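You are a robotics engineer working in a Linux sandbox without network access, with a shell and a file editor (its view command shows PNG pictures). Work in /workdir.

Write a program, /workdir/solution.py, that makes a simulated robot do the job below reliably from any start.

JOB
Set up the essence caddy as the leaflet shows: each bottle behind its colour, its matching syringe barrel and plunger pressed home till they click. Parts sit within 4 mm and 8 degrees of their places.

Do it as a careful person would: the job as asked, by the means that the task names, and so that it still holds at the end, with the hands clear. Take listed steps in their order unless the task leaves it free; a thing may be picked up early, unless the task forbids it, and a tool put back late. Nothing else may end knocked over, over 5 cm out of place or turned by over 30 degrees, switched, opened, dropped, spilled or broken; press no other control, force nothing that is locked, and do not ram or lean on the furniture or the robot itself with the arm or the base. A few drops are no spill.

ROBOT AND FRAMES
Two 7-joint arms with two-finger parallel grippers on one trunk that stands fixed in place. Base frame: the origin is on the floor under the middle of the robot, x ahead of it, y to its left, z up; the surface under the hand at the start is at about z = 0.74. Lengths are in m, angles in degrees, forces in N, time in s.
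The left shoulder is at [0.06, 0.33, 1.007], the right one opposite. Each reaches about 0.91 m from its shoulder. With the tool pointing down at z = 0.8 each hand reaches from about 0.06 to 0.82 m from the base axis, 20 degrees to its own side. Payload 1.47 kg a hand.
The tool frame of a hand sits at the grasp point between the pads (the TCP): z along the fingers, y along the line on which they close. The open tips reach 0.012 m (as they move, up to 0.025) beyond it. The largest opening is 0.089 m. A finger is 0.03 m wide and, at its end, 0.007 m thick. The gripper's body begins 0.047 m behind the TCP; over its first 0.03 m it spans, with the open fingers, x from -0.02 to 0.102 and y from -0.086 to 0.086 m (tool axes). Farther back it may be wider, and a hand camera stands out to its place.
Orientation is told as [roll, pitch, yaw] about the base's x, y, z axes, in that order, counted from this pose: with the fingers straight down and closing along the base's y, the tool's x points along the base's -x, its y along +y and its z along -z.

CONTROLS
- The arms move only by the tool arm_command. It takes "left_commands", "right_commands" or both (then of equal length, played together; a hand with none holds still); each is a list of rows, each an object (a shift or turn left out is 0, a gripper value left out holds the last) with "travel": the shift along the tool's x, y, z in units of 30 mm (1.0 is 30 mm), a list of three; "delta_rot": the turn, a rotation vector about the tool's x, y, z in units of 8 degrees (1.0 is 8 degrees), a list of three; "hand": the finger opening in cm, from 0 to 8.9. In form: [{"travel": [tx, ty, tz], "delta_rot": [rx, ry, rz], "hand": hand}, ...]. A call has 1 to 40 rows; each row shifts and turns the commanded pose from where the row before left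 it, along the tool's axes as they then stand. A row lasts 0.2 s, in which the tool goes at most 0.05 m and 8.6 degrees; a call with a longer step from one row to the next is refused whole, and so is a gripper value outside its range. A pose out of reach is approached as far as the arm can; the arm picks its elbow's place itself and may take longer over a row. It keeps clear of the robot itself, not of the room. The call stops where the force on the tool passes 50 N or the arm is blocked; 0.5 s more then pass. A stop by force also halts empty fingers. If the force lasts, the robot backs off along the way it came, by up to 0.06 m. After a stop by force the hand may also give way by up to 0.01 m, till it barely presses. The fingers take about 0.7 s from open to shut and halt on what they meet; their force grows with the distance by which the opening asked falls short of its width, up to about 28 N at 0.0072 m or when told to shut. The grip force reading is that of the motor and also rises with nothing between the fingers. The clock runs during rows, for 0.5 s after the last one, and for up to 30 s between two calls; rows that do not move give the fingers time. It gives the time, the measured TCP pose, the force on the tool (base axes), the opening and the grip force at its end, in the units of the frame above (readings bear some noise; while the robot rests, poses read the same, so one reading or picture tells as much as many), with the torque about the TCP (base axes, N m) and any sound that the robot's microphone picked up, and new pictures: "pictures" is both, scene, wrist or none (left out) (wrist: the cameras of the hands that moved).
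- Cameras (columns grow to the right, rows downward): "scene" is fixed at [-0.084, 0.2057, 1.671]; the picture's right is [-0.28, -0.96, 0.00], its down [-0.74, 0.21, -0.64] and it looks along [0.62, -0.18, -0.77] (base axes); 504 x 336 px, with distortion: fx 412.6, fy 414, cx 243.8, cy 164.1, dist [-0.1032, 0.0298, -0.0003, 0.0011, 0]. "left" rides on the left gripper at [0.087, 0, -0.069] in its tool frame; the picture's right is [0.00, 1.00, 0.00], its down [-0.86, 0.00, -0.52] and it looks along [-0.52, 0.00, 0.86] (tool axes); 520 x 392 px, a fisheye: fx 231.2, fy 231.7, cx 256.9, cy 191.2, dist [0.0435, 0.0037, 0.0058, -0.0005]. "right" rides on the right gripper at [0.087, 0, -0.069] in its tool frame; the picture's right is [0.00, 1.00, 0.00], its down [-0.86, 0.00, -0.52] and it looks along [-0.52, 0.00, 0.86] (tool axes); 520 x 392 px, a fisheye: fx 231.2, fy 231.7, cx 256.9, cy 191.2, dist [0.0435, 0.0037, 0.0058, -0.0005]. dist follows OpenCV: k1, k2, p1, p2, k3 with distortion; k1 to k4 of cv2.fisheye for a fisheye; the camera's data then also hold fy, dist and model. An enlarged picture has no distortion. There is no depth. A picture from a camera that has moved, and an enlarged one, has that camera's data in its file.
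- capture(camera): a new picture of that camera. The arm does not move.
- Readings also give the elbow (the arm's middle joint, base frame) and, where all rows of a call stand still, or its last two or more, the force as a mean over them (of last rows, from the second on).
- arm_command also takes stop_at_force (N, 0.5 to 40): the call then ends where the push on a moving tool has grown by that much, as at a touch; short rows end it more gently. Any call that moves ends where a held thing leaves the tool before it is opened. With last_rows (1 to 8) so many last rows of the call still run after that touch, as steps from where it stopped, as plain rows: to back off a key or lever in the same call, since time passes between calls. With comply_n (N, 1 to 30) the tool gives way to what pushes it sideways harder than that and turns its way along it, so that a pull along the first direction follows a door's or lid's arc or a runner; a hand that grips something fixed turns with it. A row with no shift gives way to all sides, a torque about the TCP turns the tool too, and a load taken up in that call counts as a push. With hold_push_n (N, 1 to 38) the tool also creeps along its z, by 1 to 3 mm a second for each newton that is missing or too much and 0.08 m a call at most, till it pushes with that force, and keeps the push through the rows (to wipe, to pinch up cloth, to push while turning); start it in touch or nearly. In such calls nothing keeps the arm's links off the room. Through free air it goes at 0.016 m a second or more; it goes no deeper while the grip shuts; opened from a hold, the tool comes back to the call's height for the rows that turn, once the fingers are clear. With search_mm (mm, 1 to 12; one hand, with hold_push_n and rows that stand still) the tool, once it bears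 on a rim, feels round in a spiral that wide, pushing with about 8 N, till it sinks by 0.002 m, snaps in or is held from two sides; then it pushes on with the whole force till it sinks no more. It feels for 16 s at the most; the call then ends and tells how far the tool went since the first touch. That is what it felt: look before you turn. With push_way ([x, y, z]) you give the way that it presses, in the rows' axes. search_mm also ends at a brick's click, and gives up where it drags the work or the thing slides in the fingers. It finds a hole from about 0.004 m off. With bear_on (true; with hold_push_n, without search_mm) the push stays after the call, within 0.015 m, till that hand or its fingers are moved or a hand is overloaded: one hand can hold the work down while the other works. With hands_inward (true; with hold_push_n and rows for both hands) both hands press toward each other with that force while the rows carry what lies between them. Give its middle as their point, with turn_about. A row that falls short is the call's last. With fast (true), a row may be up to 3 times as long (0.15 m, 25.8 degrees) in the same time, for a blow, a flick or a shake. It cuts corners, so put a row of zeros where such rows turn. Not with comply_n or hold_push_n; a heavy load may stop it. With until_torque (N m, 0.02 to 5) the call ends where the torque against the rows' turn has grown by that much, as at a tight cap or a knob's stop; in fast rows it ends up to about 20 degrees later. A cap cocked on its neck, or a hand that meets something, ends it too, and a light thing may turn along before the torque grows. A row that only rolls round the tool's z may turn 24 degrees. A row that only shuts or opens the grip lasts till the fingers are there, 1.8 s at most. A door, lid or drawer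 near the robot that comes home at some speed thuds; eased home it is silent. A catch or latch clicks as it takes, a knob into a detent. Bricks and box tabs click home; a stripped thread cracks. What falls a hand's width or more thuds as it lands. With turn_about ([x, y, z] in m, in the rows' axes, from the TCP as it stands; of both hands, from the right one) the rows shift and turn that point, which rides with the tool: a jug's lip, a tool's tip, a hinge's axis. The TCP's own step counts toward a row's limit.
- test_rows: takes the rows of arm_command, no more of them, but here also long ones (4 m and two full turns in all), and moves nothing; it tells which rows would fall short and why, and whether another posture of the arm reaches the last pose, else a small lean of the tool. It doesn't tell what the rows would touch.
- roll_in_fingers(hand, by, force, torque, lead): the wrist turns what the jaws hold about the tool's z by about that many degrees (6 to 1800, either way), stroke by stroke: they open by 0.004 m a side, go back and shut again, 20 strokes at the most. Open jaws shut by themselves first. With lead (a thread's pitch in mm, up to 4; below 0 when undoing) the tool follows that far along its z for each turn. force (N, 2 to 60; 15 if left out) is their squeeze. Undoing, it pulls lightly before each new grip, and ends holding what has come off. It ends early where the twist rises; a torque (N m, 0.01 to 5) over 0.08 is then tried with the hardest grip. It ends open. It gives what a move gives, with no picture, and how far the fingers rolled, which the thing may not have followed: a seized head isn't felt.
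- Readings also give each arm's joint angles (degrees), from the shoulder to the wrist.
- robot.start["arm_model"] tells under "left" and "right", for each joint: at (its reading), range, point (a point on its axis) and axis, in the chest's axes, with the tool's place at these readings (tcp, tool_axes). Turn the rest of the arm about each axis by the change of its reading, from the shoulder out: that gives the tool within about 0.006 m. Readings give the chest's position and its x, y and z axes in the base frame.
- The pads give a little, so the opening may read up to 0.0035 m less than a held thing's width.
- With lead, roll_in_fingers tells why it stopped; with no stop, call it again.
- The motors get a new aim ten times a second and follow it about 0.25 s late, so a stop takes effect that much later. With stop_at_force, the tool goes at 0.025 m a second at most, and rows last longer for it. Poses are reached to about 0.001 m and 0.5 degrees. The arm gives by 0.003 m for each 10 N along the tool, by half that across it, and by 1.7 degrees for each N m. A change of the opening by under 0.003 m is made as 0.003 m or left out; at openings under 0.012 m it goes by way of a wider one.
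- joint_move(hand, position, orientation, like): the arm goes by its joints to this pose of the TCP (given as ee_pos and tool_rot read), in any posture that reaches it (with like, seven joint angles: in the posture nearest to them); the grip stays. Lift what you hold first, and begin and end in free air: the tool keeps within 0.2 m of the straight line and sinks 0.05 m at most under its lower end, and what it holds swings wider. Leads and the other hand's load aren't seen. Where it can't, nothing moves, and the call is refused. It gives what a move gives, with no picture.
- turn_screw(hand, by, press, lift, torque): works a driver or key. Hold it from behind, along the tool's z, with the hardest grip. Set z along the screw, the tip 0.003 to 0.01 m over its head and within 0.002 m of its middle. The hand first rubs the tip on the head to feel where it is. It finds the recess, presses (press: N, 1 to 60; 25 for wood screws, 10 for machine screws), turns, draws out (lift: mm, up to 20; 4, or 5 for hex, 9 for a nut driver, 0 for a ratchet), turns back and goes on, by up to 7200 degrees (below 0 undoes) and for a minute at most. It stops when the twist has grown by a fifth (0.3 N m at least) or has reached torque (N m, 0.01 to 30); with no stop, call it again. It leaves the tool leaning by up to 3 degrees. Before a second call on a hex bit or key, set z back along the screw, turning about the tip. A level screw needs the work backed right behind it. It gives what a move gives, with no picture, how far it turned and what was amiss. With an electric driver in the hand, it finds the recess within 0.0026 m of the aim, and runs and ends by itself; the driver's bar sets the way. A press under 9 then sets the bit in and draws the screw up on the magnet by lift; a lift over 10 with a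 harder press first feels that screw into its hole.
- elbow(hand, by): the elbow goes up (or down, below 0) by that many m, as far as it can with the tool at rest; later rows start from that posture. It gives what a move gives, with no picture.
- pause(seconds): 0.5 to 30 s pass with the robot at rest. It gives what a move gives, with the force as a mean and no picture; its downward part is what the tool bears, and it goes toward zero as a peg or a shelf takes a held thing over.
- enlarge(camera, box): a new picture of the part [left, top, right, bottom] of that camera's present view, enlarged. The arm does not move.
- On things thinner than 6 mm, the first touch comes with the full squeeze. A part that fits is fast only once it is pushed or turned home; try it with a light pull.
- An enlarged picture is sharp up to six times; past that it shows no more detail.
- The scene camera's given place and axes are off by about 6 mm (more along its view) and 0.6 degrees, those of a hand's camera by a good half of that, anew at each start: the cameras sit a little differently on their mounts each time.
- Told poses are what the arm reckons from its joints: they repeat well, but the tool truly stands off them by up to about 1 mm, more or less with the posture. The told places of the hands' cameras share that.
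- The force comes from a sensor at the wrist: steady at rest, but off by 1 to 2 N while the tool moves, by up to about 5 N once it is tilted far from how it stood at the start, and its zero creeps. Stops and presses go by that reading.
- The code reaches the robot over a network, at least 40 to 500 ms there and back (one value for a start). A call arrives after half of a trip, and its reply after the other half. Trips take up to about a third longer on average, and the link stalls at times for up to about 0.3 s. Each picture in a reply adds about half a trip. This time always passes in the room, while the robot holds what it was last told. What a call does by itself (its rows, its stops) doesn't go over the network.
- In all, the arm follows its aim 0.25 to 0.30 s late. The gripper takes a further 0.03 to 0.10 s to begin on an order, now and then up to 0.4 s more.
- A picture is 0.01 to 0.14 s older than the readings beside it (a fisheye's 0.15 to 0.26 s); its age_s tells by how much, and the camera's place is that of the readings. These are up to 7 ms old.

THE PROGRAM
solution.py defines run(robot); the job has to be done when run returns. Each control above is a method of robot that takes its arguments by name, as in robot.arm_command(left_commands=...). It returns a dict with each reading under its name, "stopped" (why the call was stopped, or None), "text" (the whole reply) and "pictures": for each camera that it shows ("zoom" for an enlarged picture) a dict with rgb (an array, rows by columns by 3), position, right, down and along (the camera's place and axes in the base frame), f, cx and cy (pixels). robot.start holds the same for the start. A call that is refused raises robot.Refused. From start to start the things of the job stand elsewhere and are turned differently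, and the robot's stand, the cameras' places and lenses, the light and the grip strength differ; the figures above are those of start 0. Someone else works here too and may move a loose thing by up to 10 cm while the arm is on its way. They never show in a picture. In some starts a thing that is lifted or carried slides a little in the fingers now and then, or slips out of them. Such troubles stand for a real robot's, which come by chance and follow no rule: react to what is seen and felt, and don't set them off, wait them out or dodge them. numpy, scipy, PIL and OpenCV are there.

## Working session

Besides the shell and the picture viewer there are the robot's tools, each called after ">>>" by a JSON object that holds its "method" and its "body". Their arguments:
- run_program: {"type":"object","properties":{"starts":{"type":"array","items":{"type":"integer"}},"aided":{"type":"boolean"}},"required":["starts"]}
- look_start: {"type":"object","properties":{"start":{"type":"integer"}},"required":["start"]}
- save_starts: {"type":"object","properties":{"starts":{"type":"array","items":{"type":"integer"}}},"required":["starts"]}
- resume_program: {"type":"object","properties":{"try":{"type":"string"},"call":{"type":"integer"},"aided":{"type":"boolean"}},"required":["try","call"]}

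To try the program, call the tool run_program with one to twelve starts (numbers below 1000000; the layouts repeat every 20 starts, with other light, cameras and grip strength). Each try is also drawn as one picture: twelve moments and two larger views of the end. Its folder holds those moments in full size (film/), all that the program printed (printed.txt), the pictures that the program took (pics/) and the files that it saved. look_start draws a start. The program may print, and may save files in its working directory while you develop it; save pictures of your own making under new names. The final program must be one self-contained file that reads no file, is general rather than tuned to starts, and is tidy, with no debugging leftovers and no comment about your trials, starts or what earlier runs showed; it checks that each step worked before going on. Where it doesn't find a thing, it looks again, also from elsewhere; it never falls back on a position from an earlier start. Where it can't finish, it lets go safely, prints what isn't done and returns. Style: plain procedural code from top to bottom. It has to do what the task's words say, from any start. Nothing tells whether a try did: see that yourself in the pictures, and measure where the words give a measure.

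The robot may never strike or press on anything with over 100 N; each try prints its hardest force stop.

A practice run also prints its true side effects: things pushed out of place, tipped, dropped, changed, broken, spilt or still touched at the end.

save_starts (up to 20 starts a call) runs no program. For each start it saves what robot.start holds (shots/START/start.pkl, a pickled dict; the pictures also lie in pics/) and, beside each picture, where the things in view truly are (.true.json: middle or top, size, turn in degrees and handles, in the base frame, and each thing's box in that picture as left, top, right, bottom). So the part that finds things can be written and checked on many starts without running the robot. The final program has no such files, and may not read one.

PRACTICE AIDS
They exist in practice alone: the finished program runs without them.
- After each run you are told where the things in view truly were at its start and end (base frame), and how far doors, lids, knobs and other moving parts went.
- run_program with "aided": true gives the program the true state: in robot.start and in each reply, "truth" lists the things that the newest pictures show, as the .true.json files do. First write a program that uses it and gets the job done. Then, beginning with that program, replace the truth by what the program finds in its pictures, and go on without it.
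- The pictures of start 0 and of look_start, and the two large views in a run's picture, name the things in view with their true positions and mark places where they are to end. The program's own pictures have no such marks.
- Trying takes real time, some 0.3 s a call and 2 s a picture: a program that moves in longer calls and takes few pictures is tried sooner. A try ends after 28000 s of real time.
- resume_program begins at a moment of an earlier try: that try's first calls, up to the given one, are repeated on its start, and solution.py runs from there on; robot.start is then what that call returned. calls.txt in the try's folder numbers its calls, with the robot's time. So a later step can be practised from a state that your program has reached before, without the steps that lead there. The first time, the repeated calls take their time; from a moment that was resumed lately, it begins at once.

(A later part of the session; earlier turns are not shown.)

View /workdir/runs/002_start1/pics/000_scene.png

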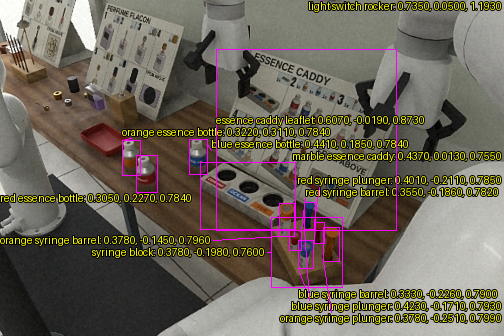

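```bash
cd /workdir; grep -E "==|caddy|bottle|block" truths.txt | sed -n '60,200p' | cut -c1-150; cat > mont2.py <<'E'
import pickle,numpy as np,cv2,json
from PIL import Image
for cam in ['left','right']:
    ims=[pickle.load(open(f'shots/{s}/start.pkl','rb'))['pictures'][cam]['rgb'] for s in range(1,10)]
    Image.fromarray(np.vstack([np.hstack(ims[i*3:i*3+3]) for i in range(3)])).save(f'm_{cam}.png')
E
python3 mont2.py
```

```text
    red essence bottle [0.527, 0.296, 0.784] [0.045, 0.045, 0.088] -63.0 [0.74, 0.828]
    blue essence bottle [0.527, 0.216, 0.784] [0.045, 0.045, 0.088] -101.0 [0.74, 0.828]
    orange essence bottle [0.517, 0.391, 0.784] [0.045, 0.045, 0.088] -59.0 [0.74, 0.828]
    syringe block [0.522, -0.173, 0.76] [0.134, 0.094, 0.04] -100.0 [0.74, 0.78]
    essence caddy leaflet [0.743, 0.071, 0.873] [0.42, 0.193, 0.265] -92.0 [0.74, 1.005]
== 9 [0.4446, 0.1289, 1.0021] [0.4561, -0.3073, 1.0363] [-0.1, 0.0, 0.1] [0.0, 0.0, 0.0] [-0.0001, 0.0001, 1.0071] [-0.0735 -0.4     1.466 ] [ 0.5689 
    marble essence caddy [0.437, 0.039, 0.755] [0.226, 0.088, 0.03] -87.0 [0.74, 0.77]
    red essence bottle [0.366, 0.264, 0.784] [0.045, 0.045, 0.088] 175.0 [0.74, 0.828]
    blue essence bottle [0.437, 0.205, 0.784] [0.045, 0.045, 0.088] -162.0 [0.74, 0.828]
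    orange essence bottle [0.433, 0.328, 0.784] [0.045, 0.045, 0.088] -89.0 [0.74, 0.828]
    essence caddy leaflet [0.661, 0.06, 0.873] [0.42, 0.193, 0.265] -90.0 [0.74, 1.005]
    syringe block [0.411, -0.174, 0.76] [0.134, 0.094, 0.04] -88.0 [0.74, 0.78]
== 10 [0.468, 0.2574, 0.985] [0.3774, -0.1038, 1.0663] [0.2, -0.1, -0.1] [0.0, 0.0, 0.0] [-0.0002, -0.0, 1.0069] [-0.184  -0.375   1.4441] [ 0.5577  0
    marble essence caddy [0.338, 0.103, 0.755] [0.226, 0.088, 0.03] -112.0 [0.74, 0.77]
    red essence bottle [0.262, 0.283, 0.784] [0.045, 0.045, 0.088] -94.0 [0.74, 0.828]
    blue essence bottle [0.338, 0.294, 0.784] [0.045, 0.045, 0.088] 64.0 [0.74, 0.828]
    orange essence bottle [0.43, 0.412, 0.784] [0.045, 0.045, 0.088] -66.0 [0.74, 0.828]
    essence caddy leaflet [0.563, 0.106, 0.873] [0.42, 0.193, 0.265] -90.0 [0.74, 1.005]
    syringe block [0.279, -0.124, 0.76] [0.134, 0.094, 0.04] -87.0 [0.74, 0.78]
    pump block [0.405, 0.63, 0.786] [0.055, 0.055, 0.092] -90.0 [0.74, 0.832]
== 11 [0.4337, 0.1617, 1.0353] [0.4232, -0.1866, 1.0447] [0.1, 0.0, 0.1] [0.0, 0.0, 0.1] [0.0001, 0.0001, 1.007] [-0.0969  0.1784  1.9918] [ 0.3748 -0
    marble essence caddy [0.417, 0.056, 0.755] [0.226, 0.088, 0.03] -95.0 [0.74, 0.77]
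    red essence bottle [0.403, 0.303, 0.784] [0.045, 0.045, 0.088] -97.0 [0.74, 0.828]
    blue essence bottle [0.429, 0.23, 0.784] [0.045, 0.045, 0.088] -60.0 [0.74, 0.828]
    orange essence bottle [0.32, 0.348, 0.784] [0.045, 0.045, 0.088] -150.0 [0.74, 0.828]
    syringe block [0.407, -0.16, 0.76] [0.134, 0.094, 0.04] -63.0 [0.74, 0.78]
    essence caddy leaflet [0.598, 0.038, 0.873] [0.42, 0.193, 0.265] -88.0 [0.74, 1.005]
== 12 [0.3707, 0.125, 1.0932] [0.3977, -0.2363, 1.0894] [0.0, 0.0, 0.0] [0.0, 0.0, 0.1] [0.0001, -0.0, 1.0071] [0.2578 0.7186 1.3407] [ 0.2389 -0.8   
    marble essence caddy [0.574, 0.045, 0.755] [0.226, 0.088, 0.03] -98.0 [0.74, 0.77]
    red essence bottle [0.491, 0.219, 0.784] [0.045, 0.045, 0.088] 82.0 [0.74, 0.828]
    blue essence bottle [0.594, 0.215, 0.784] [0.045, 0.045, 0.088] -117.0 [0.74, 0.828]
    orange essence bottle [0.573, 0.335, 0.784] [0.045, 0.045, 0.088] -169.0 [0.74, 0.828]
    syringe block [0.53, -0.165, 0.76] [0.134, 0.094, 0.04] -101.0 [0.74, 0.78]
== 13 [0.4305, 0.1694, 1.0607] [0.4426, -0.2596, 0.9949] [0.0, -0.1, -0.1] [0.0, 0.0, 0.0] [-0.0001, -0.0, 1.0071] [0.7861 0.8935 1.7549] [-0.1642 -0.
    marble essence caddy [0.651, 0.023, 0.755] [0.226, 0.088, 0.03] -137.0 [0.74, 0.77]
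    red essence bottle [0.744, 0.158, 0.784] [0.045, 0.045, 0.088] -103.0 [0.74, 0.828]
    blue essence bottle [0.796, 0.103, 0.784] [0.045, 0.045, 0.088] -132.0 [0.74, 0.828]
    orange essence bottle [0.892, 0.231, 0.784] [0.045, 0.045, 0.088] -73.0 [0.74, 0.828]
    syringe block [0.486, -0.151, 0.76] [0.134, 0.094, 0.04] -161.0 [0.74, 0.78]
    essence caddy leaflet [0.798, -0.128, 0.873] [0.42, 0.193, 0.265] -132.0 [0.74, 1.005]
== 14 [0.535, 0.2372, 0.9893] [0.3721, -0.1221, 1.069] [-0.1, 0.0, 0.1] [0.0, 0.0, 0.1] [-0.0, 0.0, 1.007] [ 0.0678 -0.2985  1.5838] [ 0.2988  0.4544 
    marble essence caddy [0.396, 0.13, 0.755] [0.226, 0.088, 0.03] -71.0 [0.74, 0.77]
    red essence bottle [0.301, 0.298, 0.784] [0.045, 0.045, 0.088] -90.0 [0.74, 0.828]
    blue essence bottle [0.399, 0.313, 0.784] [0.045, 0.045, 0.088] -116.0 [0.74, 0.828]
    orange essence bottle [0.492, 0.41, 0.784] [0.045, 0.045, 0.088] -74.0 [0.74, 0.828]
    essence caddy leaflet [0.6, 0.121, 0.873] [0.42, 0.193, 0.265] -89.0 [0.74, 1.005]
    syringe block [0.359, -0.102, 0.76] [0.134, 0.094, 0.04] -80.0 [0.74, 0.78]
    pump block [0.455, 0.63, 0.786] [0.055, 0.055, 0.092] -90.0 [0.74, 0.832]
== 15 [0.4921, 0.4156, 1.0065] [0.3866, -0.0649, 1.0903] [-0.1, 0.0, -0.2] [0.0, 0.0, -0.1] [-0.0001, -0.0001, 1.0068] [-0.0495 -0.1159  1.5971] [ 0.4
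    marble essence caddy [0.353, 0.158, 0.755] [0.226, 0.088, 0.03] -92.0 [0.74, 0.77]
    red essence bottle [0.278, 0.372, 0.784] [0.045, 0.045, 0.088] -76.0 [0.74, 0.828]
    blue essence bottle [0.378, 0.37, 0.784] [0.045, 0.045, 0.088] 19.0 [0.74, 0.828]
    orange essence bottle [0.426, 0.516, 0.784] [0.045, 0.045, 0.088] 24.0 [0.74, 0.828]
    essence caddy leaflet [0.557, 0.175, 0.873] [0.42, 0.193, 0.265] -93.0 [0.74, 1.005]
    syringe block [0.37, -0.062, 0.76] [0.134, 0.094, 0.04] -73.0 [0.74, 0.78]
    pump block [0.405, 0.68, 0.786] [0.055, 0.055, 0.092] -90.0 [0.74, 0.832]
== 16 [0.4642, 0.3056, 0.9967] [0.4497, -0.1118, 1.029] [-0.1, 0.0, 0.0] [0.0, 0.0, -0.1] [0.0, -0.0002, 1.0069] [ 0.1186 -0.5713  1.3173] [ 0.225   0
    marble essence caddy [0.33, 0.118, 0.755] [0.226, 0.088, 0.03] -94.0 [0.74, 0.77]
    red essence bottle [0.296, 0.356, 0.784] [0.045, 0.045, 0.088] -177.0 [0.74, 0.828]
    blue essence bottle [0.371, 0.35, 0.784] [0.045, 0.045, 0.088] -163.0 [0.74, 0.828]
    orange essence bottle [0.347, 0.428, 0.784] [0.045, 0.045, 0.088] 1.0 [0.74, 0.828]
    essence caddy leaflet [0.554, 0.095, 0.873] [0.42, 0.193, 0.265] -89.0 [0.74, 1.005]
    syringe block [0.351, -0.121, 0.76] [0.134, 0.094, 0.04] -85.0 [0.74, 0.78]
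    pump block [0.405, 0.63, 0.786] [0.055, 0.055, 0.092] -90.0 [0.74, 0.832]
== 17 [0.4164, 0.2018, 1.0775] [0.3631, -0.1455, 1.0842] [-0.1, 0.0, 0.0] [0.0, 0.0, 0.1] [-0.0, 0.0002, 1.007] [-0.1801 -0.3555  1.4291] [ 0.6109  0.
    marble essence caddy [0.411, 0.061, 0.755] [0.226, 0.088, 0.03] -92.0 [0.74, 0.77]
    red essence bottle [0.31, 0.242, 0.784] [0.045, 0.045, 0.088] 44.0 [0.74, 0.828]
    blue essence bottle [0.447, 0.224, 0.784] [0.045, 0.045, 0.088] -80.0 [0.74, 0.828]
    orange essence bottle [0.472, 0.377, 0.784] [0.045, 0.045, 0.088] 51.0 [0.74, 0.828]
    syringe block [0.334, -0.14, 0.76] [0.134, 0.094, 0.04] -91.0 [0.74, 0.78]
    essence caddy leaflet [0.604, 0.091, 0.873] [0.42, 0.193, 0.265] -90.0 [0.74, 1.005]
== 18 [0.4538, 0.6634, 1.0779] [0.4081, -0.2182, 1.0303] [0.0, 0.0, 0.1] [0.0, 0.0, 0.0] [0.0001, 0.0, 1.007] [ 0.3998 -0.5258  1.4863] [ 0.2513  0.65
    marble essence caddy [0.652, 0.052, 0.755] [0.226, 0.088, 0.03] -85.0 [0.74, 0.77]
    red essence bottle [0.629, 0.245, 0.784] [0.045, 0.045, 0.088] -125.0 [0.74, 0.828]
    blue essence bottle [0.702, 0.253, 0.784] [0.045, 0.045, 0.088] -87.0 [0.74, 0.828]
    orange essence bottle [0.696, 0.336, 0.784] [0.045, 0.045, 0.088] 0.0 [0.74, 0.828]
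    syringe block [0.654, -0.181, 0.76] [0.134, 0.094, 0.04] -91.0 [0.74, 0.78]
    pump block [0.705, 0.58, 0.786] [0.055, 0.055, 0.092] -90.0 [0.74, 0.832]
== 19 [0.4456, 0.1267, 1.0503] [0.5801, -0.326, 1.0045] [0.1, -0.1, 0.1] [0.2, 0.0, 0.0] [0.0, -0.0, 1.0068] [ 0.0103 -0.482   1.5287] [ 0.4789  0.485
    marble essence caddy [0.382, 0.0, 0.755] [0.226, 0.088, 0.03] -86.0 [0.74, 0.77]
    red essence bottle [0.359, 0.2, 0.784] [0.045, 0.045, 0.088] -34.0 [0.74, 0.828]
    blue essence bottle [0.451, 0.168, 0.784] [0.045, 0.045, 0.088] -77.0 [0.74, 0.828]
    orange essence bottle [0.441, 0.256, 0.784] [0.045, 0.045, 0.088] -168.0 [0.74, 0.828]
    essence caddy leaflet [0.611, 0.01, 0.873] [0.42, 0.193, 0.265] -90.0 [0.74, 1.005]
    syringe block [0.433, -0.215, 0.76] [0.134, 0.094, 0.04] -92.0 [0.74, 0.78]
```

View /workdir/m_left.png

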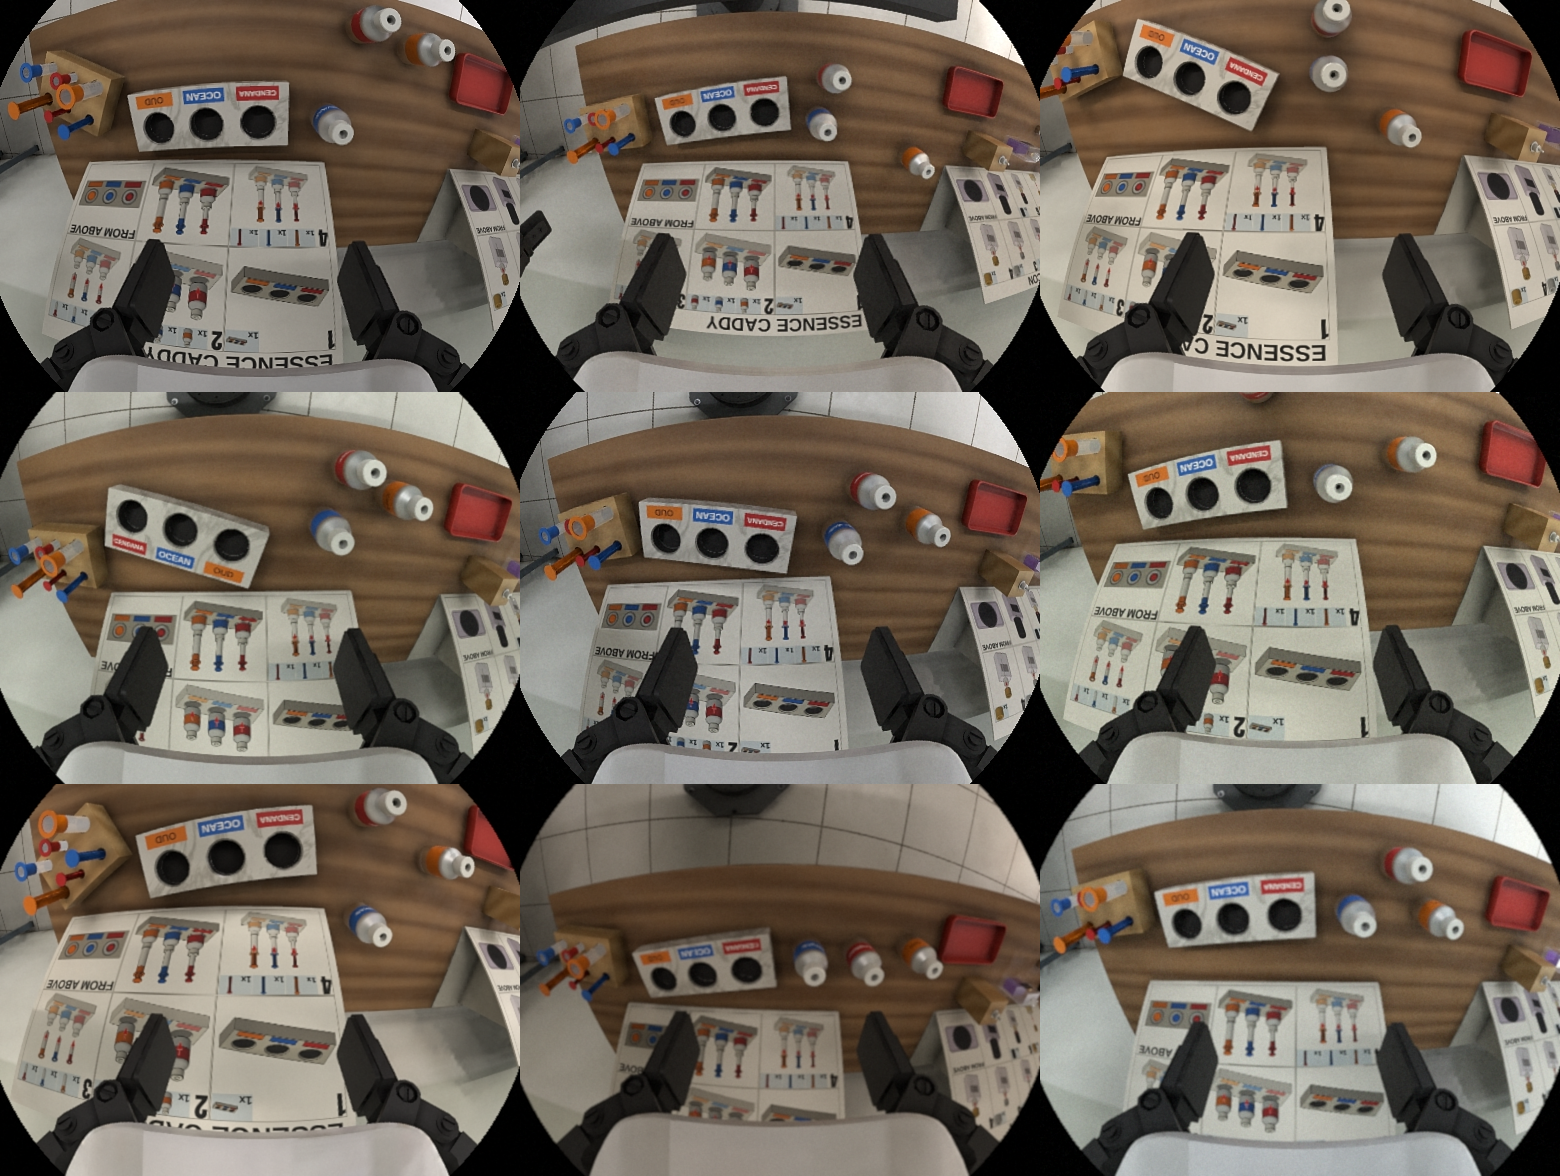

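```bash
cd /workdir; cat > lib0.py <<'E'
import numpy as np, cv2, json, pickle
from scipy.spatial.transform import Rotation as Rot
DOWN = np.diag([-1.0, 1.0, -1.0])
S = {}
def rot_of(rpy): return Rot.from_euler('xyz', rpy, degrees=True).as_matrix() @ DOWN
def pose(hand):
    r = S['last']; return np.array(r[hand+'_ee_pos'],float), rot_of(r[hand+'_tool_rot'])
def rows_to(p0,R0,p1,R1,step=0.04,turn=8.0,hand=None):
    rv = Rot.from_matrix(R0.T@R1).as_rotvec()
    n = int(max(1,np.ceil(np.linalg.norm(p1-p0)/step),np.ceil(np.degrees(np.linalg.norm(rv))/turn)))
    rows=[];R=R0
    for i in range(n):
        row={'travel':[float(v) for v in R.T@(p1-p0)/n/0.03],'delta_rot':[float(v) for v in np.degrees(rv)/n/8]}
        if hand is not None: row['hand']=hand
        rows.append(row); R=R@Rot.from_rotvec(rv/n).as_matrix()
    return rows
def move(robot,hand,p,rpy,step=0.04,grip=None,**kw):
    p0,R0=pose(hand)
    rows=rows_to(p0,R0,np.array(p,float),rot_of(rpy),step,hand=grip)
    for i in range(0,len(rows),40):
        r=robot.arm_command(**{hand+'_commands':rows[i:i+40]},**kw); S['last']=r
        if r['stopped']: break
    print(hand,'move',np.round(p,4),rpy,'->',r[hand+'_ee_pos'],r[hand+'_tool_rot'],r[hand+'_contact_force'],r[hand+'_grip_width'],r['stopped'],r['time'])
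    return r
def save(name,r):
    pickle.dump(r,open(name+'.pkl','wb'))
E
cat lib0.py > solution.py; cat >> solution.py <<'E'
def run(robot):
    S['last']=robot.start
    print(robot.start.get('truth'))
    move(robot,'right',[0.35,-0.40,1.05],[0,0,0])
    move(robot,'left',[0.46,0.06,0.98],[0,-20,0])
    r=robot.capture(camera='left'); print(r['text']); print(r.keys())
    for box in ([130,60,390,260],[130,60,260,160],[260,60,390,160],[130,140,260,240],[260,140,390,240]):
        r=robot.enlarge(camera='left',box=box); print(r['text']); print({k:(v if k!='rgb' else v.shape) for k,v in r['pictures']['zoom'].items()})
    move(robot,'left',[0.35,0.45,1.05],[0,0,0])
    r=robot.capture(camera='scene')
    for box in ([200,20,390,200],[200,25,300,100],[260,35,350,110],[300,50,390,130],[195,80,280,150],[240,95,320,175],[290,115,370,195],[260,190,360,280],[130,105,220,180],[185,150,295,225]):
        r=robot.enlarge(camera='scene',box=box)
E
```

```text
(no output)
```

>>> {"method": "run_program", "body": {"starts": [9], "aided": true}}

```text
start 9: the program ran to its end; ended at 9 s after 20 calls; force stops 0; side effects: none; picture: runs/003_start9/film.png
truly, at the start (base frame, m): marble essence caddy middle [0.437, 0.039, 0.755], turned -87.0 degrees; red essence bottle middle [0.366, 0.264, 0.784], turned 175.0 degrees; blue essence bottle middle [0.437, 0.205, 0.784], turned -162.0 degrees; orange essence bottle middle [0.433, 0.328, 0.784], turned -89.0 degrees; red syringe barrel middle [0.385, -0.175, 0.782], turned -88.0 degrees; red syringe plunger middle [0.437, -0.173, 0.785], turned -88.0 degrees; blue syringe barrel middle [0.387, -0.221, 0.79], turned -88.0 degrees; blue syringe plunger middle [0.436, -0.127, 0.793], turned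 -88.0 degrees; orange syringe barrel middle [0.384, -0.129, 0.796], turned -88.0 degrees; orange syringe plunger middle [0.439, -0.219, 0.799], turned -88.0 degrees; essence caddy leaflet middle [0.661, 0.06, 0.873], turned -90.0 degrees; syringe block middle [0.411, -0.174, 0.76], turned -88.0 degrees
truly, at the end (base frame, m): marble essence caddy middle [0.437, 0.039, 0.755], turned -87.0 degrees; red essence bottle middle [0.366, 0.264, 0.784], turned 175.0 degrees; blue essence bottle middle [0.437, 0.205, 0.784], turned -162.0 degrees; orange essence bottle middle [0.433, 0.328, 0.784], turned -89.0 degrees; red syringe barrel middle [0.385, -0.175, 0.782], turned -88.0 degrees; red syringe plunger middle [0.437, -0.173, 0.785], turned -88.0 degrees; blue syringe barrel middle [0.387, -0.221, 0.79], turned -88.0 degrees; blue syringe plunger middle [0.436, -0.127, 0.793], turned -88.0 degrees; orange syringe barrel middle [0.384, -0.129, 0.796], turned -88.0 degrees; orange syringe plunger middle [0.439, -0.219, 0.799], turned -88.0 degrees; white spray pump middle [0.505, 0.58, 0.802], turned -90.0 degrees; scrap tray middle [0.395, 0.53, 0.752], turned -90.0 degrees; pump block middle [0.505, 0.58, 0.786], turned -90.0 degrees; syringe block middle [0.411, -0.174, 0.76], turned -88.0 degrees; perfume flacon middle [0.49, 0.72, 0.787], turned -90.0 degrees
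29, 0.796], 'size': [0.032, 0.03, 0.1], 'yaw': -88.0, 'tilt': 0, 'foot_top_z': [0.746, 0.846]}, {'name': 'orange syringe plunger', 'centre': [0.439, -0.219, 0.799], 'size': [0.026, 0.026, 0.106], 'yaw': -88.0, 'tilt': 0, 'foot_top_z': [0.746, 0.852]}, {'name': 'essence caddy leaflet', 'centre': [0.661, 0.06, 0.873], 'size': [0.42, 0.193, 0.265], 'yaw': -90.0, 'tilt': 0, 'foot_top_z': [0.74, 1.005]}, {'name': 'syringe block', 'centre': [0.411, -0.174, 0.76], 'size': [0.134, 0.094, 0.04], 'yaw': -88.0, 'tilt': 0, 'foot_top_z': [0.74, 0.78]}]
right move [ 0.35 -0.4   1.05] [0, 0, 0] -> [0.3494, -0.4002, 1.05] [0.0, -0.2, 0.0] [-0.1, 0.3, 0.2] 0.0888 None 1.4
left move [0.46 0.06 0.98] [0, -20, 0] -> [0.4599, 0.0604, 0.9799] [0.0, -20.0, -0.2] [0.0, 0.1, 0.1] 0.0888 None 2.7
taken
dict_keys(['stopped', 'text', 'taken', 'truth', 'pictures'])
1.63 times; it has an f, cx and cy of its own
{'position': array([0.3539, 0.0613, 1.0157]), 'right': array([ 0.0042,  1.    , -0.0021]), 'down': array([ 0.6267, -0.001 ,  0.7793]), 'along': array([ 0.7793, -0.0045, -0.6267]), 'f': 376.2, 'cx': 252.2, 'cy': 327.8, 'age_s': 0.205, 'rgb': (520, 520, 3)}
3.28 times; it has an f, cx and cy of its own
{'position': array([0.354 , 0.0614, 1.0157]), 'right': array([ 0.0042,  1.    , -0.0023]), 'down': array([ 0.6267, -0.0009,  0.7793]), 'along': array([ 0.7793, -0.0046, -0.6267]), 'f': 758.2, 'cx': 508.6, 'cy': 573.6, 'age_s': 0.201, 'rgb': (520, 520, 3)}
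3.22 times; it has an f, cx and cy of its own
{'position': array([0.354 , 0.0614, 1.0156]), 'right': array([ 0.0038,  1.    , -0.0026]), 'down': array([ 6.267e-01, -3.000e-04,  7.793e-01]), 'along': array([ 0.7793, -0.0045, -0.6267]), 'f': 744.9, 'cx': -10.1, 'cy': 571.0, 'age_s': 0.218, 'rgb': (520, 520, 3)}
3.60 times; it has an f, cx and cy of its own
{'position': array([0.3539, 0.0614, 1.0156]), 'right': array([ 0.0038,  1.    , -0.0027]), 'down': array([ 6.267e-01, -3.000e-04,  7.793e-01]), 'along': array([ 0.7793, -0.0046, -0.6267]), 'f': 831.6, 'cx': 508.4, 'cy': 264.9, 'age_s': 0.215, 'rgb': (520, 520, 3)}
3.55 times; it has an f, cx and cy of its own
{'position': array([0.3539, 0.0614, 1.0157]), 'right': array([ 0.0038,  1.    , -0.0027]), 'down': array([ 6.266e-01, -3.000e-04,  7.793e-01]), 'along': array([ 0.7793, -0.0046, -0.6266]), 'f': 819.8, 'cx': -11.1, 'cy': 264.6, 'age_s': 0.195, 'rgb': (520, 520, 3)}
left move [0.35 0.45 1.05] [0, 0, 0] -> [0.3495, 0.4485, 1.051] [0.0, -0.2, 0.0] [0.0, -0.1, 0.0] 0.0888 None 7.2
```

```bash
cd /workdir; ls -R runs/003_start9; cat runs/003_start9/calls.txt | cut -c1-200; cat > mm.py <<'E'
import sys,numpy as np
from PIL import Image, ImageDraw
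# mm.py out cols scale files...
out,cols,sc=sys.argv[1],int(sys.argv[2]),float(sys.argv[3])
ims=[Image.open(f).convert('RGB') for f in sys.argv[4:]]
ims=[i.resize((int(i.width*sc),int(i.height*sc)),Image.LANCZOS) for i in ims]
w=max(i.width for i in ims);h=max(i.height for i in ims)
rows=-(-len(ims)//cols)
M=Image.new('RGB',(w*cols,h*rows))
for k,i in enumerate(ims):
    M.paste(i,(k%cols*w,k//cols*h)); ImageDraw.Draw(M).text((k%cols*w+3,k//cols*h+3),sys.argv[4+k].split('/')[-1],fill=(255,255,0))
M.save(out)
E
python3 mm.py a.png 3 1 $(ls runs/003_start9/pics/*zoom*.png | head -6)
```

```text
runs/003_start9:
calls.txt
film
film.png
pics
printed.txt
solution.py

runs/003_start9/film:
00_0s.png
01_0s.png
02_7s.png
03_7s.png
04_7s.png
05_7s.png
06_7s.png
07_7s.png
08_7s.png
09_7s.png
10_9s.png
11_9s.png

runs/003_start9/pics:
000_left.json
000_left.png
000_right.json
000_right.png
000_scene.json
000_scene.png
003_left.json
003_left.png
004_zoom.json
004_zoom.png
005_zoom.json
005_zoom.png
006_zoom.json
006_zoom.png
007_zoom.json
007_zoom.png
008_zoom.json
008_zoom.png
011_scene.json
011_scene.png
012_zoom.json
012_zoom.png
013_zoom.json
013_zoom.png
014_zoom.json
014_zoom.png
015_zoom.json
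015_zoom.png
016_zoom.json
016_zoom.png
017_zoom.json
017_zoom.png
018_zoom.json
018_zoom.png
019_zoom.json
019_zoom.png
020_zoom.json
020_zoom.png
021_zoom.json
021_zoom.png
1 1.4 s arm_command
2 2.7 s arm_command
3 2.7 s capture
4 2.9 s enlarge
5 3.0 s enlarge
6 3.1 s enlarge
7 3.3 s enlarge
8 3.6 s enlarge
9 7.2 s arm_command
10 7.3 s capture
11 7.5 s enlarge
12 7.6 s enlarge
13 7.7 s enlarge
14 7.8 s enlarge
15 8.0 s enlarge
16 8.1 s enlarge
17 8.2 s enlarge
18 8.3 s enlarge
19 8.5 s enlarge
20 8.6 s enlarge
```

View /workdir/a.png

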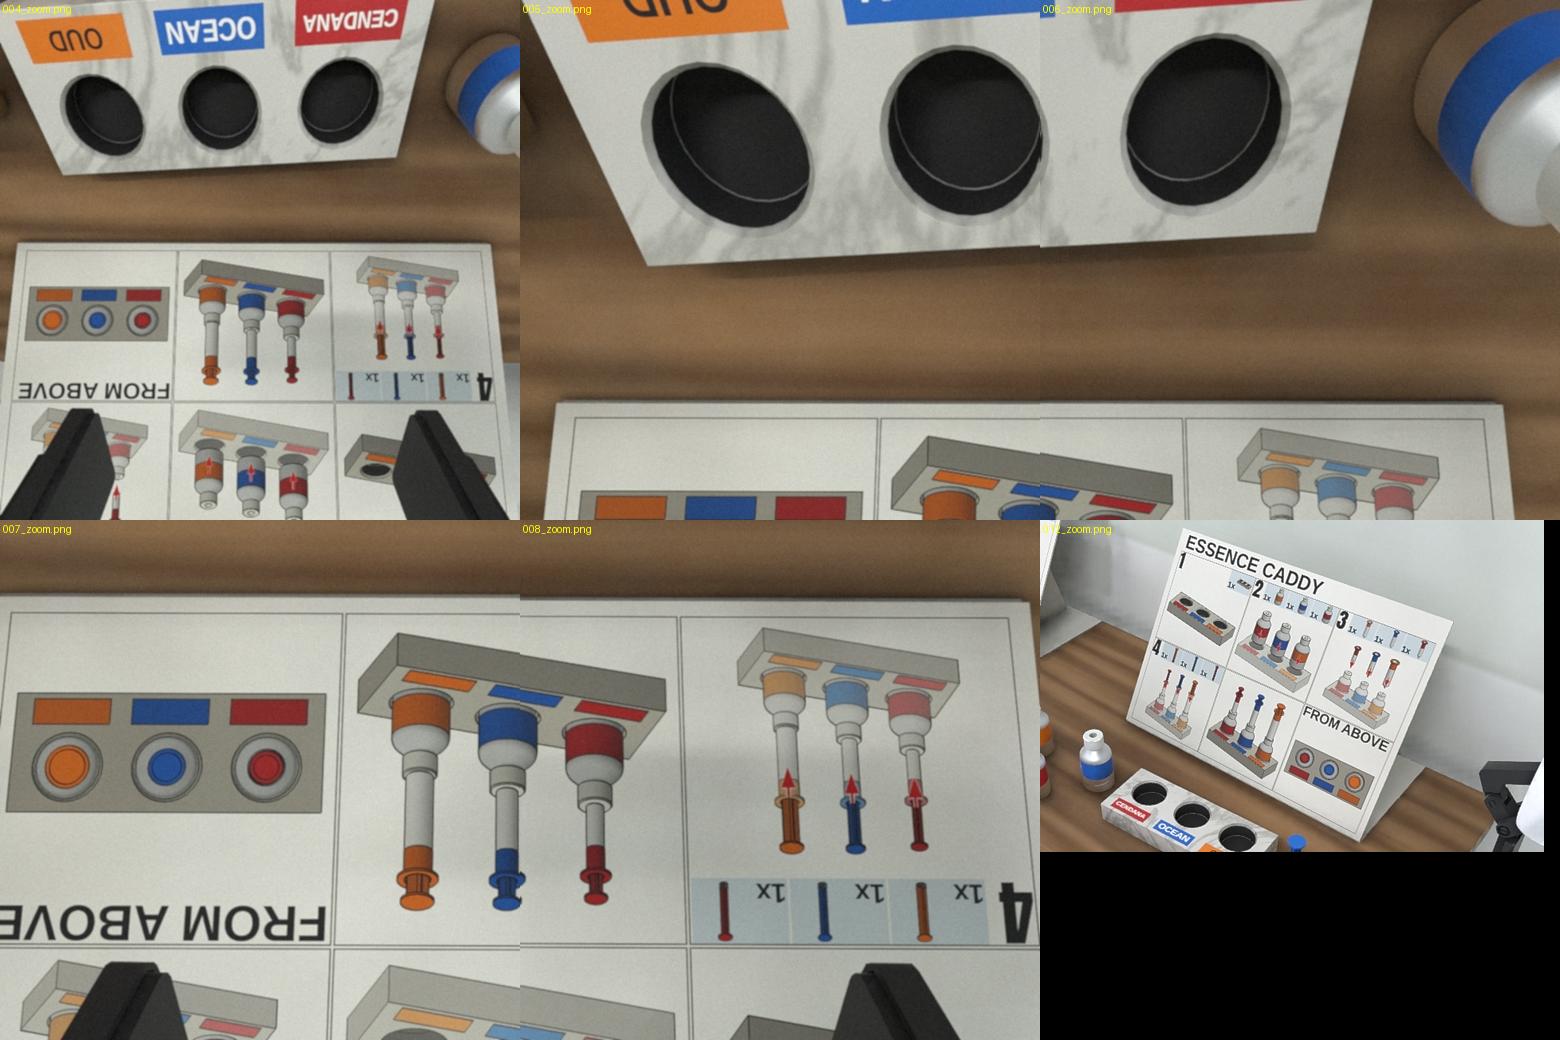

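```bash
cd /workdir; python3 mm.py a.png 3 1 $(ls runs/003_start9/pics/*zoom*.png | tail -9)
```

```text
(no output)
```

View /workdir/a.png

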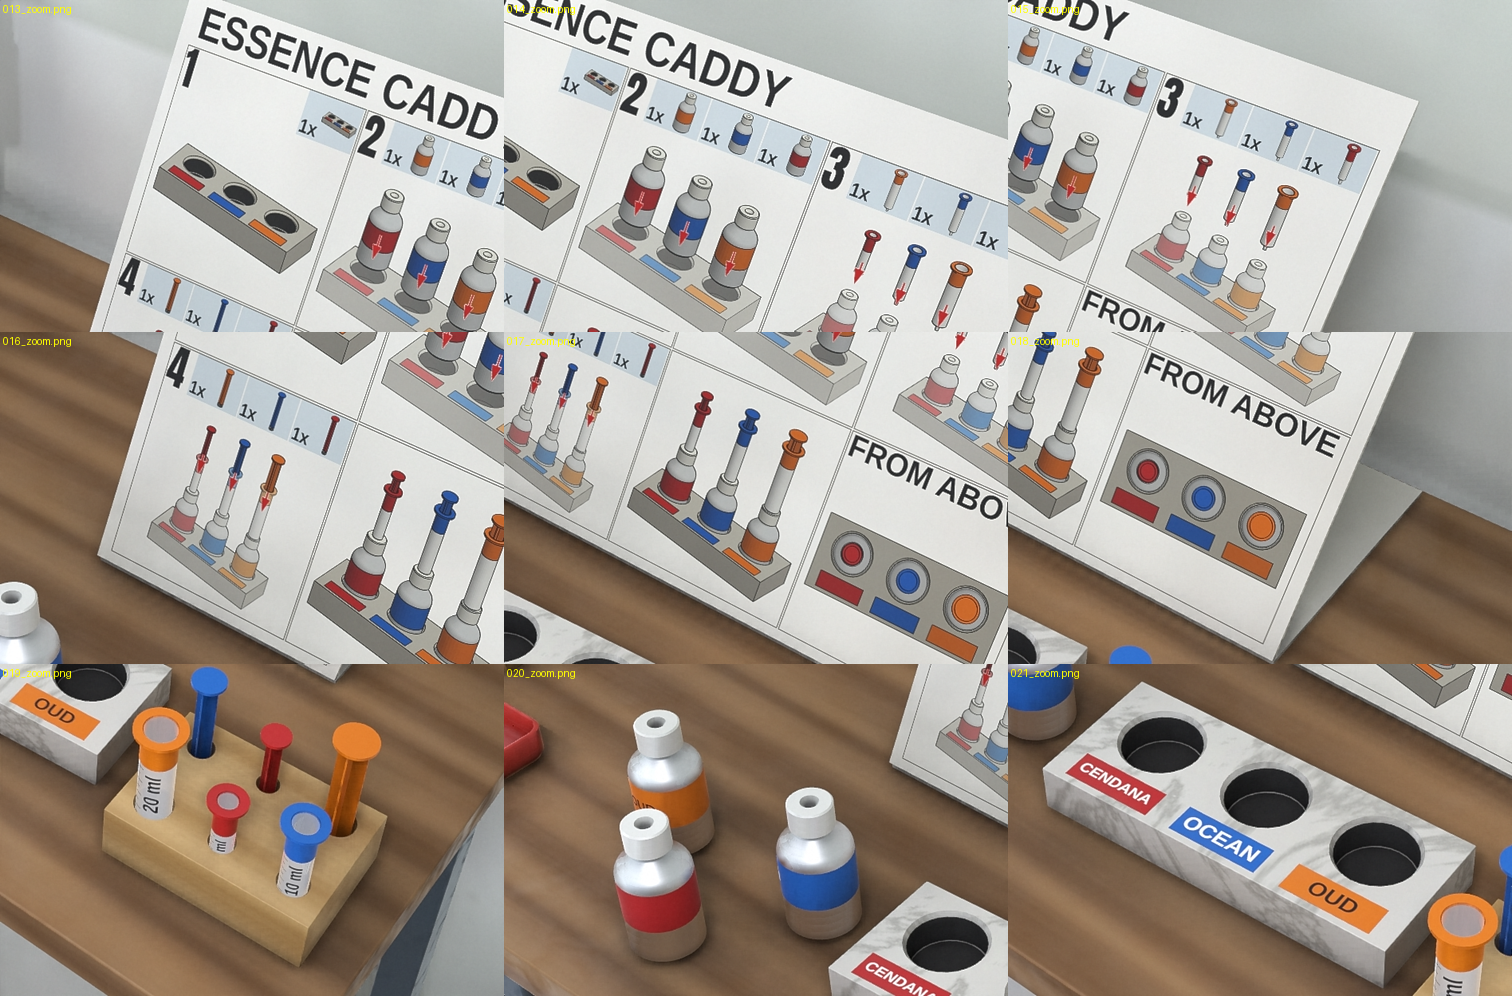

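```bash
cd /workdir; cat lib0.py > solution.py; cat >> solution.py <<'E'
def T(robot,name):
    return np.array([t for t in robot.start['truth'] if t['name']==name][0]['centre'])
def proj(cam,P):
    R=np.array([cam['right'],cam['down'],cam['along']]); q=R@(np.array(P)-cam['position'])
    uv,_=cv2.fisheye.projectPoints(q.reshape(1,1,3),np.zeros(3),np.zeros(3),np.array([[cam['f'],0,cam['cx']],[0,cam['fy'],cam['cy']],[0,0,1]]),np.array(cam['dist']))
    return uv.ravel()
def zoom(robot,hand,P,half):
    cam=robot.capture(camera=hand)['pictures'][hand] if hand+'cam' not in S else S[hand+'cam']
    u,v=proj(cam,P)
    r=robot.enlarge(camera=hand,box=[int(max(0,u-half)),int(max(0,v-half)),int(min(519,u+half)),int(min(391,v+half))]); print(r['text'])
def run(robot):
    S['last']=robot.start
    b=T(robot,'syringe block'); c=T(robot,'marble essence caddy')
    move(robot,'right',[b[0]+0.03,b[1],0.92],[0,0,0],pictures='wrist')
    zoom(robot,'right',b+[0,0,0.06],80)
    zoom(robot,'right',T(robot,'red syringe barrel')+[0,0,0.036],40)
    move(robot,'left',[c[0]+0.03,c[1]+0.06,0.90],[0,0,0],pictures='wrist')
    zoom(robot,'left',c,130)
    p=T(robot,'blue essence bottle')
    move(robot,'left',[p[0]+0.03,p[1],0.90],[0,0,0],pictures='wrist')
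    zoom(robot,'left',p+[0,0,0.04],50)
    # pick orange barrel
    p=T(robot,'orange syringe barrel')
    move(robot,'right',[p[0],p[1],0.90],[0,0,0],grip=4.2)
    move(robot,'right',[p[0],p[1],0.836],[0,0,0],step=0.015,stop_at_force=8,pictures='both')
    r=robot.arm_command(right_commands=[{'hand':0}],pictures='wrist');S['last']=r;print(r['text'])
    move(robot,'right',[p[0],p[1],1.0],[0,0,0],step=0.015,pictures='wrist')
    zoom(robot,'right',[p[0],p[1],0.95],60)
    # left looks from the side
    move(robot,'left',[0.40,0.1,1.05],[0,0,0])
    move(robot,'left',[0.40,0.05,0.97],[0,-55,-90],pictures='both')
    zoom(robot,'left',[p[0],p[1],0.97],100)
    zoom(robot,'left',[p[0],p[1],0.92],40)
    zoom(robot,'left',[p[0],p[1],1.0],40)
    zoom(robot,'left',b+[0,0,0.04],80)
E
```

```text
(no output)
```

>>> {"method": "run_program", "body": {"starts": [9], "aided": true}}

```text
start 9: the program ran to its end; ended at 20 s after 27 calls; force stops 0; side effects: essence barrel orange is still touched; picture: runs/004_start9/film.png
truly, at the start (base frame, m): marble essence caddy middle [0.437, 0.039, 0.755], turned -87.0 degrees; red essence bottle middle [0.366, 0.264, 0.784], turned 175.0 degrees; blue essence bottle middle [0.437, 0.205, 0.784], turned -162.0 degrees; orange essence bottle middle [0.433, 0.328, 0.784], turned -89.0 degrees; red syringe barrel middle [0.385, -0.175, 0.782], turned -88.0 degrees; red syringe plunger middle [0.437, -0.173, 0.785], turned -88.0 degrees; blue syringe barrel middle [0.387, -0.221, 0.79], turned -88.0 degrees; blue syringe plunger middle [0.436, -0.127, 0.793], turned -88.0 degrees; orange syringe barrel middle [0.384, -0.129, 0.796], turned -88.0 degrees; orange syringe plunger middle [0.439, -0.219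, 0.799], turned -88.0 degrees; essence caddy leaflet middle [0.661, 0.06, 0.873], turned -90.0 degrees; syringe block middle [0.411, -0.174, 0.76], turned -88.0 degrees
truly, at the end (base frame, m): marble essence caddy middle [0.437, 0.039, 0.755], turned -87.0 degrees; red essence bottle middle [0.366, 0.264, 0.784], turned 175.0 degrees; blue essence bottle middle [0.437, 0.205, 0.784], turned -162.0 degrees; orange essence bottle middle [0.433, 0.328, 0.784], turned -89.0 degrees; red syringe barrel middle [0.385, -0.175, 0.782], turned -88.0 degrees; red syringe plunger middle [0.437, -0.173, 0.785], turned -88.0 degrees; blue syringe barrel middle [0.387, -0.221, 0.79], turned -88.0 degrees; blue syringe plunger middle [0.436, -0.127, 0.793], turned -88.0 degrees; orange syringe barrel middle [0.382, -0.129, 0.96], turned -88.0 degrees; orange syringe plunger middle [0.439, -0.219, 0.799], turned -88.0 degrees; syringe block middle [0.411, -0.174, 0.76], turned -88.0 degrees; essence caddy leaflet middle [0.661, 0.06, 0.873], turned -90.0 degrees
right move [ 0.441 -0.174  0.92 ] [0, 0, 0] -> [0.4405, -0.1749, 0.9198] [-0.2, 0.1, 0.0] [0.0, -0.3, 0.0] 0.0888 None 1.6
2.83 times; it has an f, cx and cy of its own
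5.62 times; it has an f, cx and cy of its own
left move [0.467 0.099 0.9  ] [0, 0, 0] -> [0.4673, 0.0986, 0.9] [0.0, 0.1, 0.1] [0.3, -0.1, 0.3] 0.0888 None 3.4
1.27 times; it has an f, cx and cy of its own
left move [0.467 0.205 0.9  ] [0, 0, 0] -> [0.4666, 0.2051, 0.8999] [-0.2, 0.0, 0.0] [0.0, -0.3, -0.1] 0.0888 None 5.1
4.90 times; it has an f, cx and cy of its own
right move [ 0.384 -0.129  0.9  ] [0, 0, 0] -> [0.3838, -0.1284, 0.8993] [0.0, -0.1, -0.2] [0.2, -0.1, 0.3] 0.0424 None 6.4
right move [ 0.384 -0.129  0.836] [0, 0, 0] -> [0.3845, -0.1289, 0.8358] [0.0, 0.1, -0.2] [0.2, -0.2, 0.1] 0.0424 None 9.6
time: 10.7
left_ee_pos: [0.4666, 0.2052, 0.8998]
left_tool_rot: [-0.1, 0.0, 0.1]
left_contact_force: [0.0, 0.0, -0.1]
left_mean force: [0.12, -0.02, -0.12]
left_torque: [-0.02, 0.02, 0.03]
left_grip_width: 0.0888
left_grasp_force: 0.0
left_joint angles: [38.8, -3.7, -21.5, 132.6, -1.7, 50.8, -161.6]
left_elbow: [0.0949, 0.3259, 1.3032]
right_ee_pos: [0.3846, -0.1288, 0.836]
right_tool_rot: [0.0, 0.0, 0.1]
right_contact_force: [0.0, -0.2, 0.4]
right_mean force: [0.06, -0.13, 0.39]
right_torque: [0.04, 0.0, -0.01]
right_grip_width: 0.0308
right_grasp_force: 28.0
right_joint angles: [77.8, -5.6, -46.3, 145.4, -6.4, 38.7, -143.5]
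right_elbow: [0.099, -0.3311, 1.3019]
right joints allow a turn about the tool's z of: [320.0, -70.0]
chest position: [-0.0001, 0.0001, 1.0071]
chest axes: [[1.0, 0.0, 0.0], [0.0, 1.0, 0.0], [0.0, 0.0, 1.0]]
right move [ 0.384 -0.129  1.   ] [0, 0, 0] -> [0.3831, -0.1292, 0.9999] [0.0, 0.1, 0.0] [-0.1, -0.3, -0.2] 0.0308 None 13.6
4.10 times; it has an f, cx and cy of its own
left move [0.4  0.1  1.05] [0, 0, 0] -> [0.3989, 0.1001, 1.0501] [0.2, -0.2, -0.4] [0.2, -0.1, -0.3] 0.0888 None 15.5
left move [0.4  0.05 0.97] [0, -55, -90] -> [0.4002, 0.0565, 0.9822] [-8.6, -47.2, -70.4] [-0.1, 0.0, 0.1] 0.0888 None 18.7
2.07 times; it has an f, cx and cy of its own
6.20 times; it has an f, cx and cy of its own
5.65 times; it has an f, cx and cy of its own
2.76 times; it has an f, cx and cy of its own
```

```bash
cd /workdir; ls runs/004_start9/pics/*.png; python3 mm.py a.png 3 1 $(ls runs/004_start9/pics/*zoom*.png)
```

```text
runs/004_start9/pics/000_left.png
runs/004_start9/pics/000_right.png
runs/004_start9/pics/000_scene.png
runs/004_start9/pics/001_right.png
runs/004_start9/pics/002_right.png
runs/004_start9/pics/003_zoom.png
runs/004_start9/pics/004_right.png
runs/004_start9/pics/005_zoom.png
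runs/004_start9/pics/006_left.png
runs/004_start9/pics/007_left.png
runs/004_start9/pics/008_zoom.png
runs/004_start9/pics/009_left.png
runs/004_start9/pics/011_left.png
runs/004_start9/pics/012_zoom.png
runs/004_start9/pics/014_right.png
runs/004_start9/pics/014_scene.png
runs/004_start9/pics/015_right.png
runs/004_start9/pics/016_right.png
runs/004_start9/pics/017_right.png
runs/004_start9/pics/018_zoom.png
runs/004_start9/pics/021_left.png
runs/004_start9/pics/021_scene.png
runs/004_start9/pics/022_left.png
runs/004_start9/pics/023_zoom.png
runs/004_start9/pics/024_left.png
runs/004_start9/pics/025_zoom.png
runs/004_start9/pics/026_left.png
runs/004_start9/pics/027_zoom.png
runs/004_start9/pics/028_left.png
runs/004_start9/pics/029_zoom.png
```

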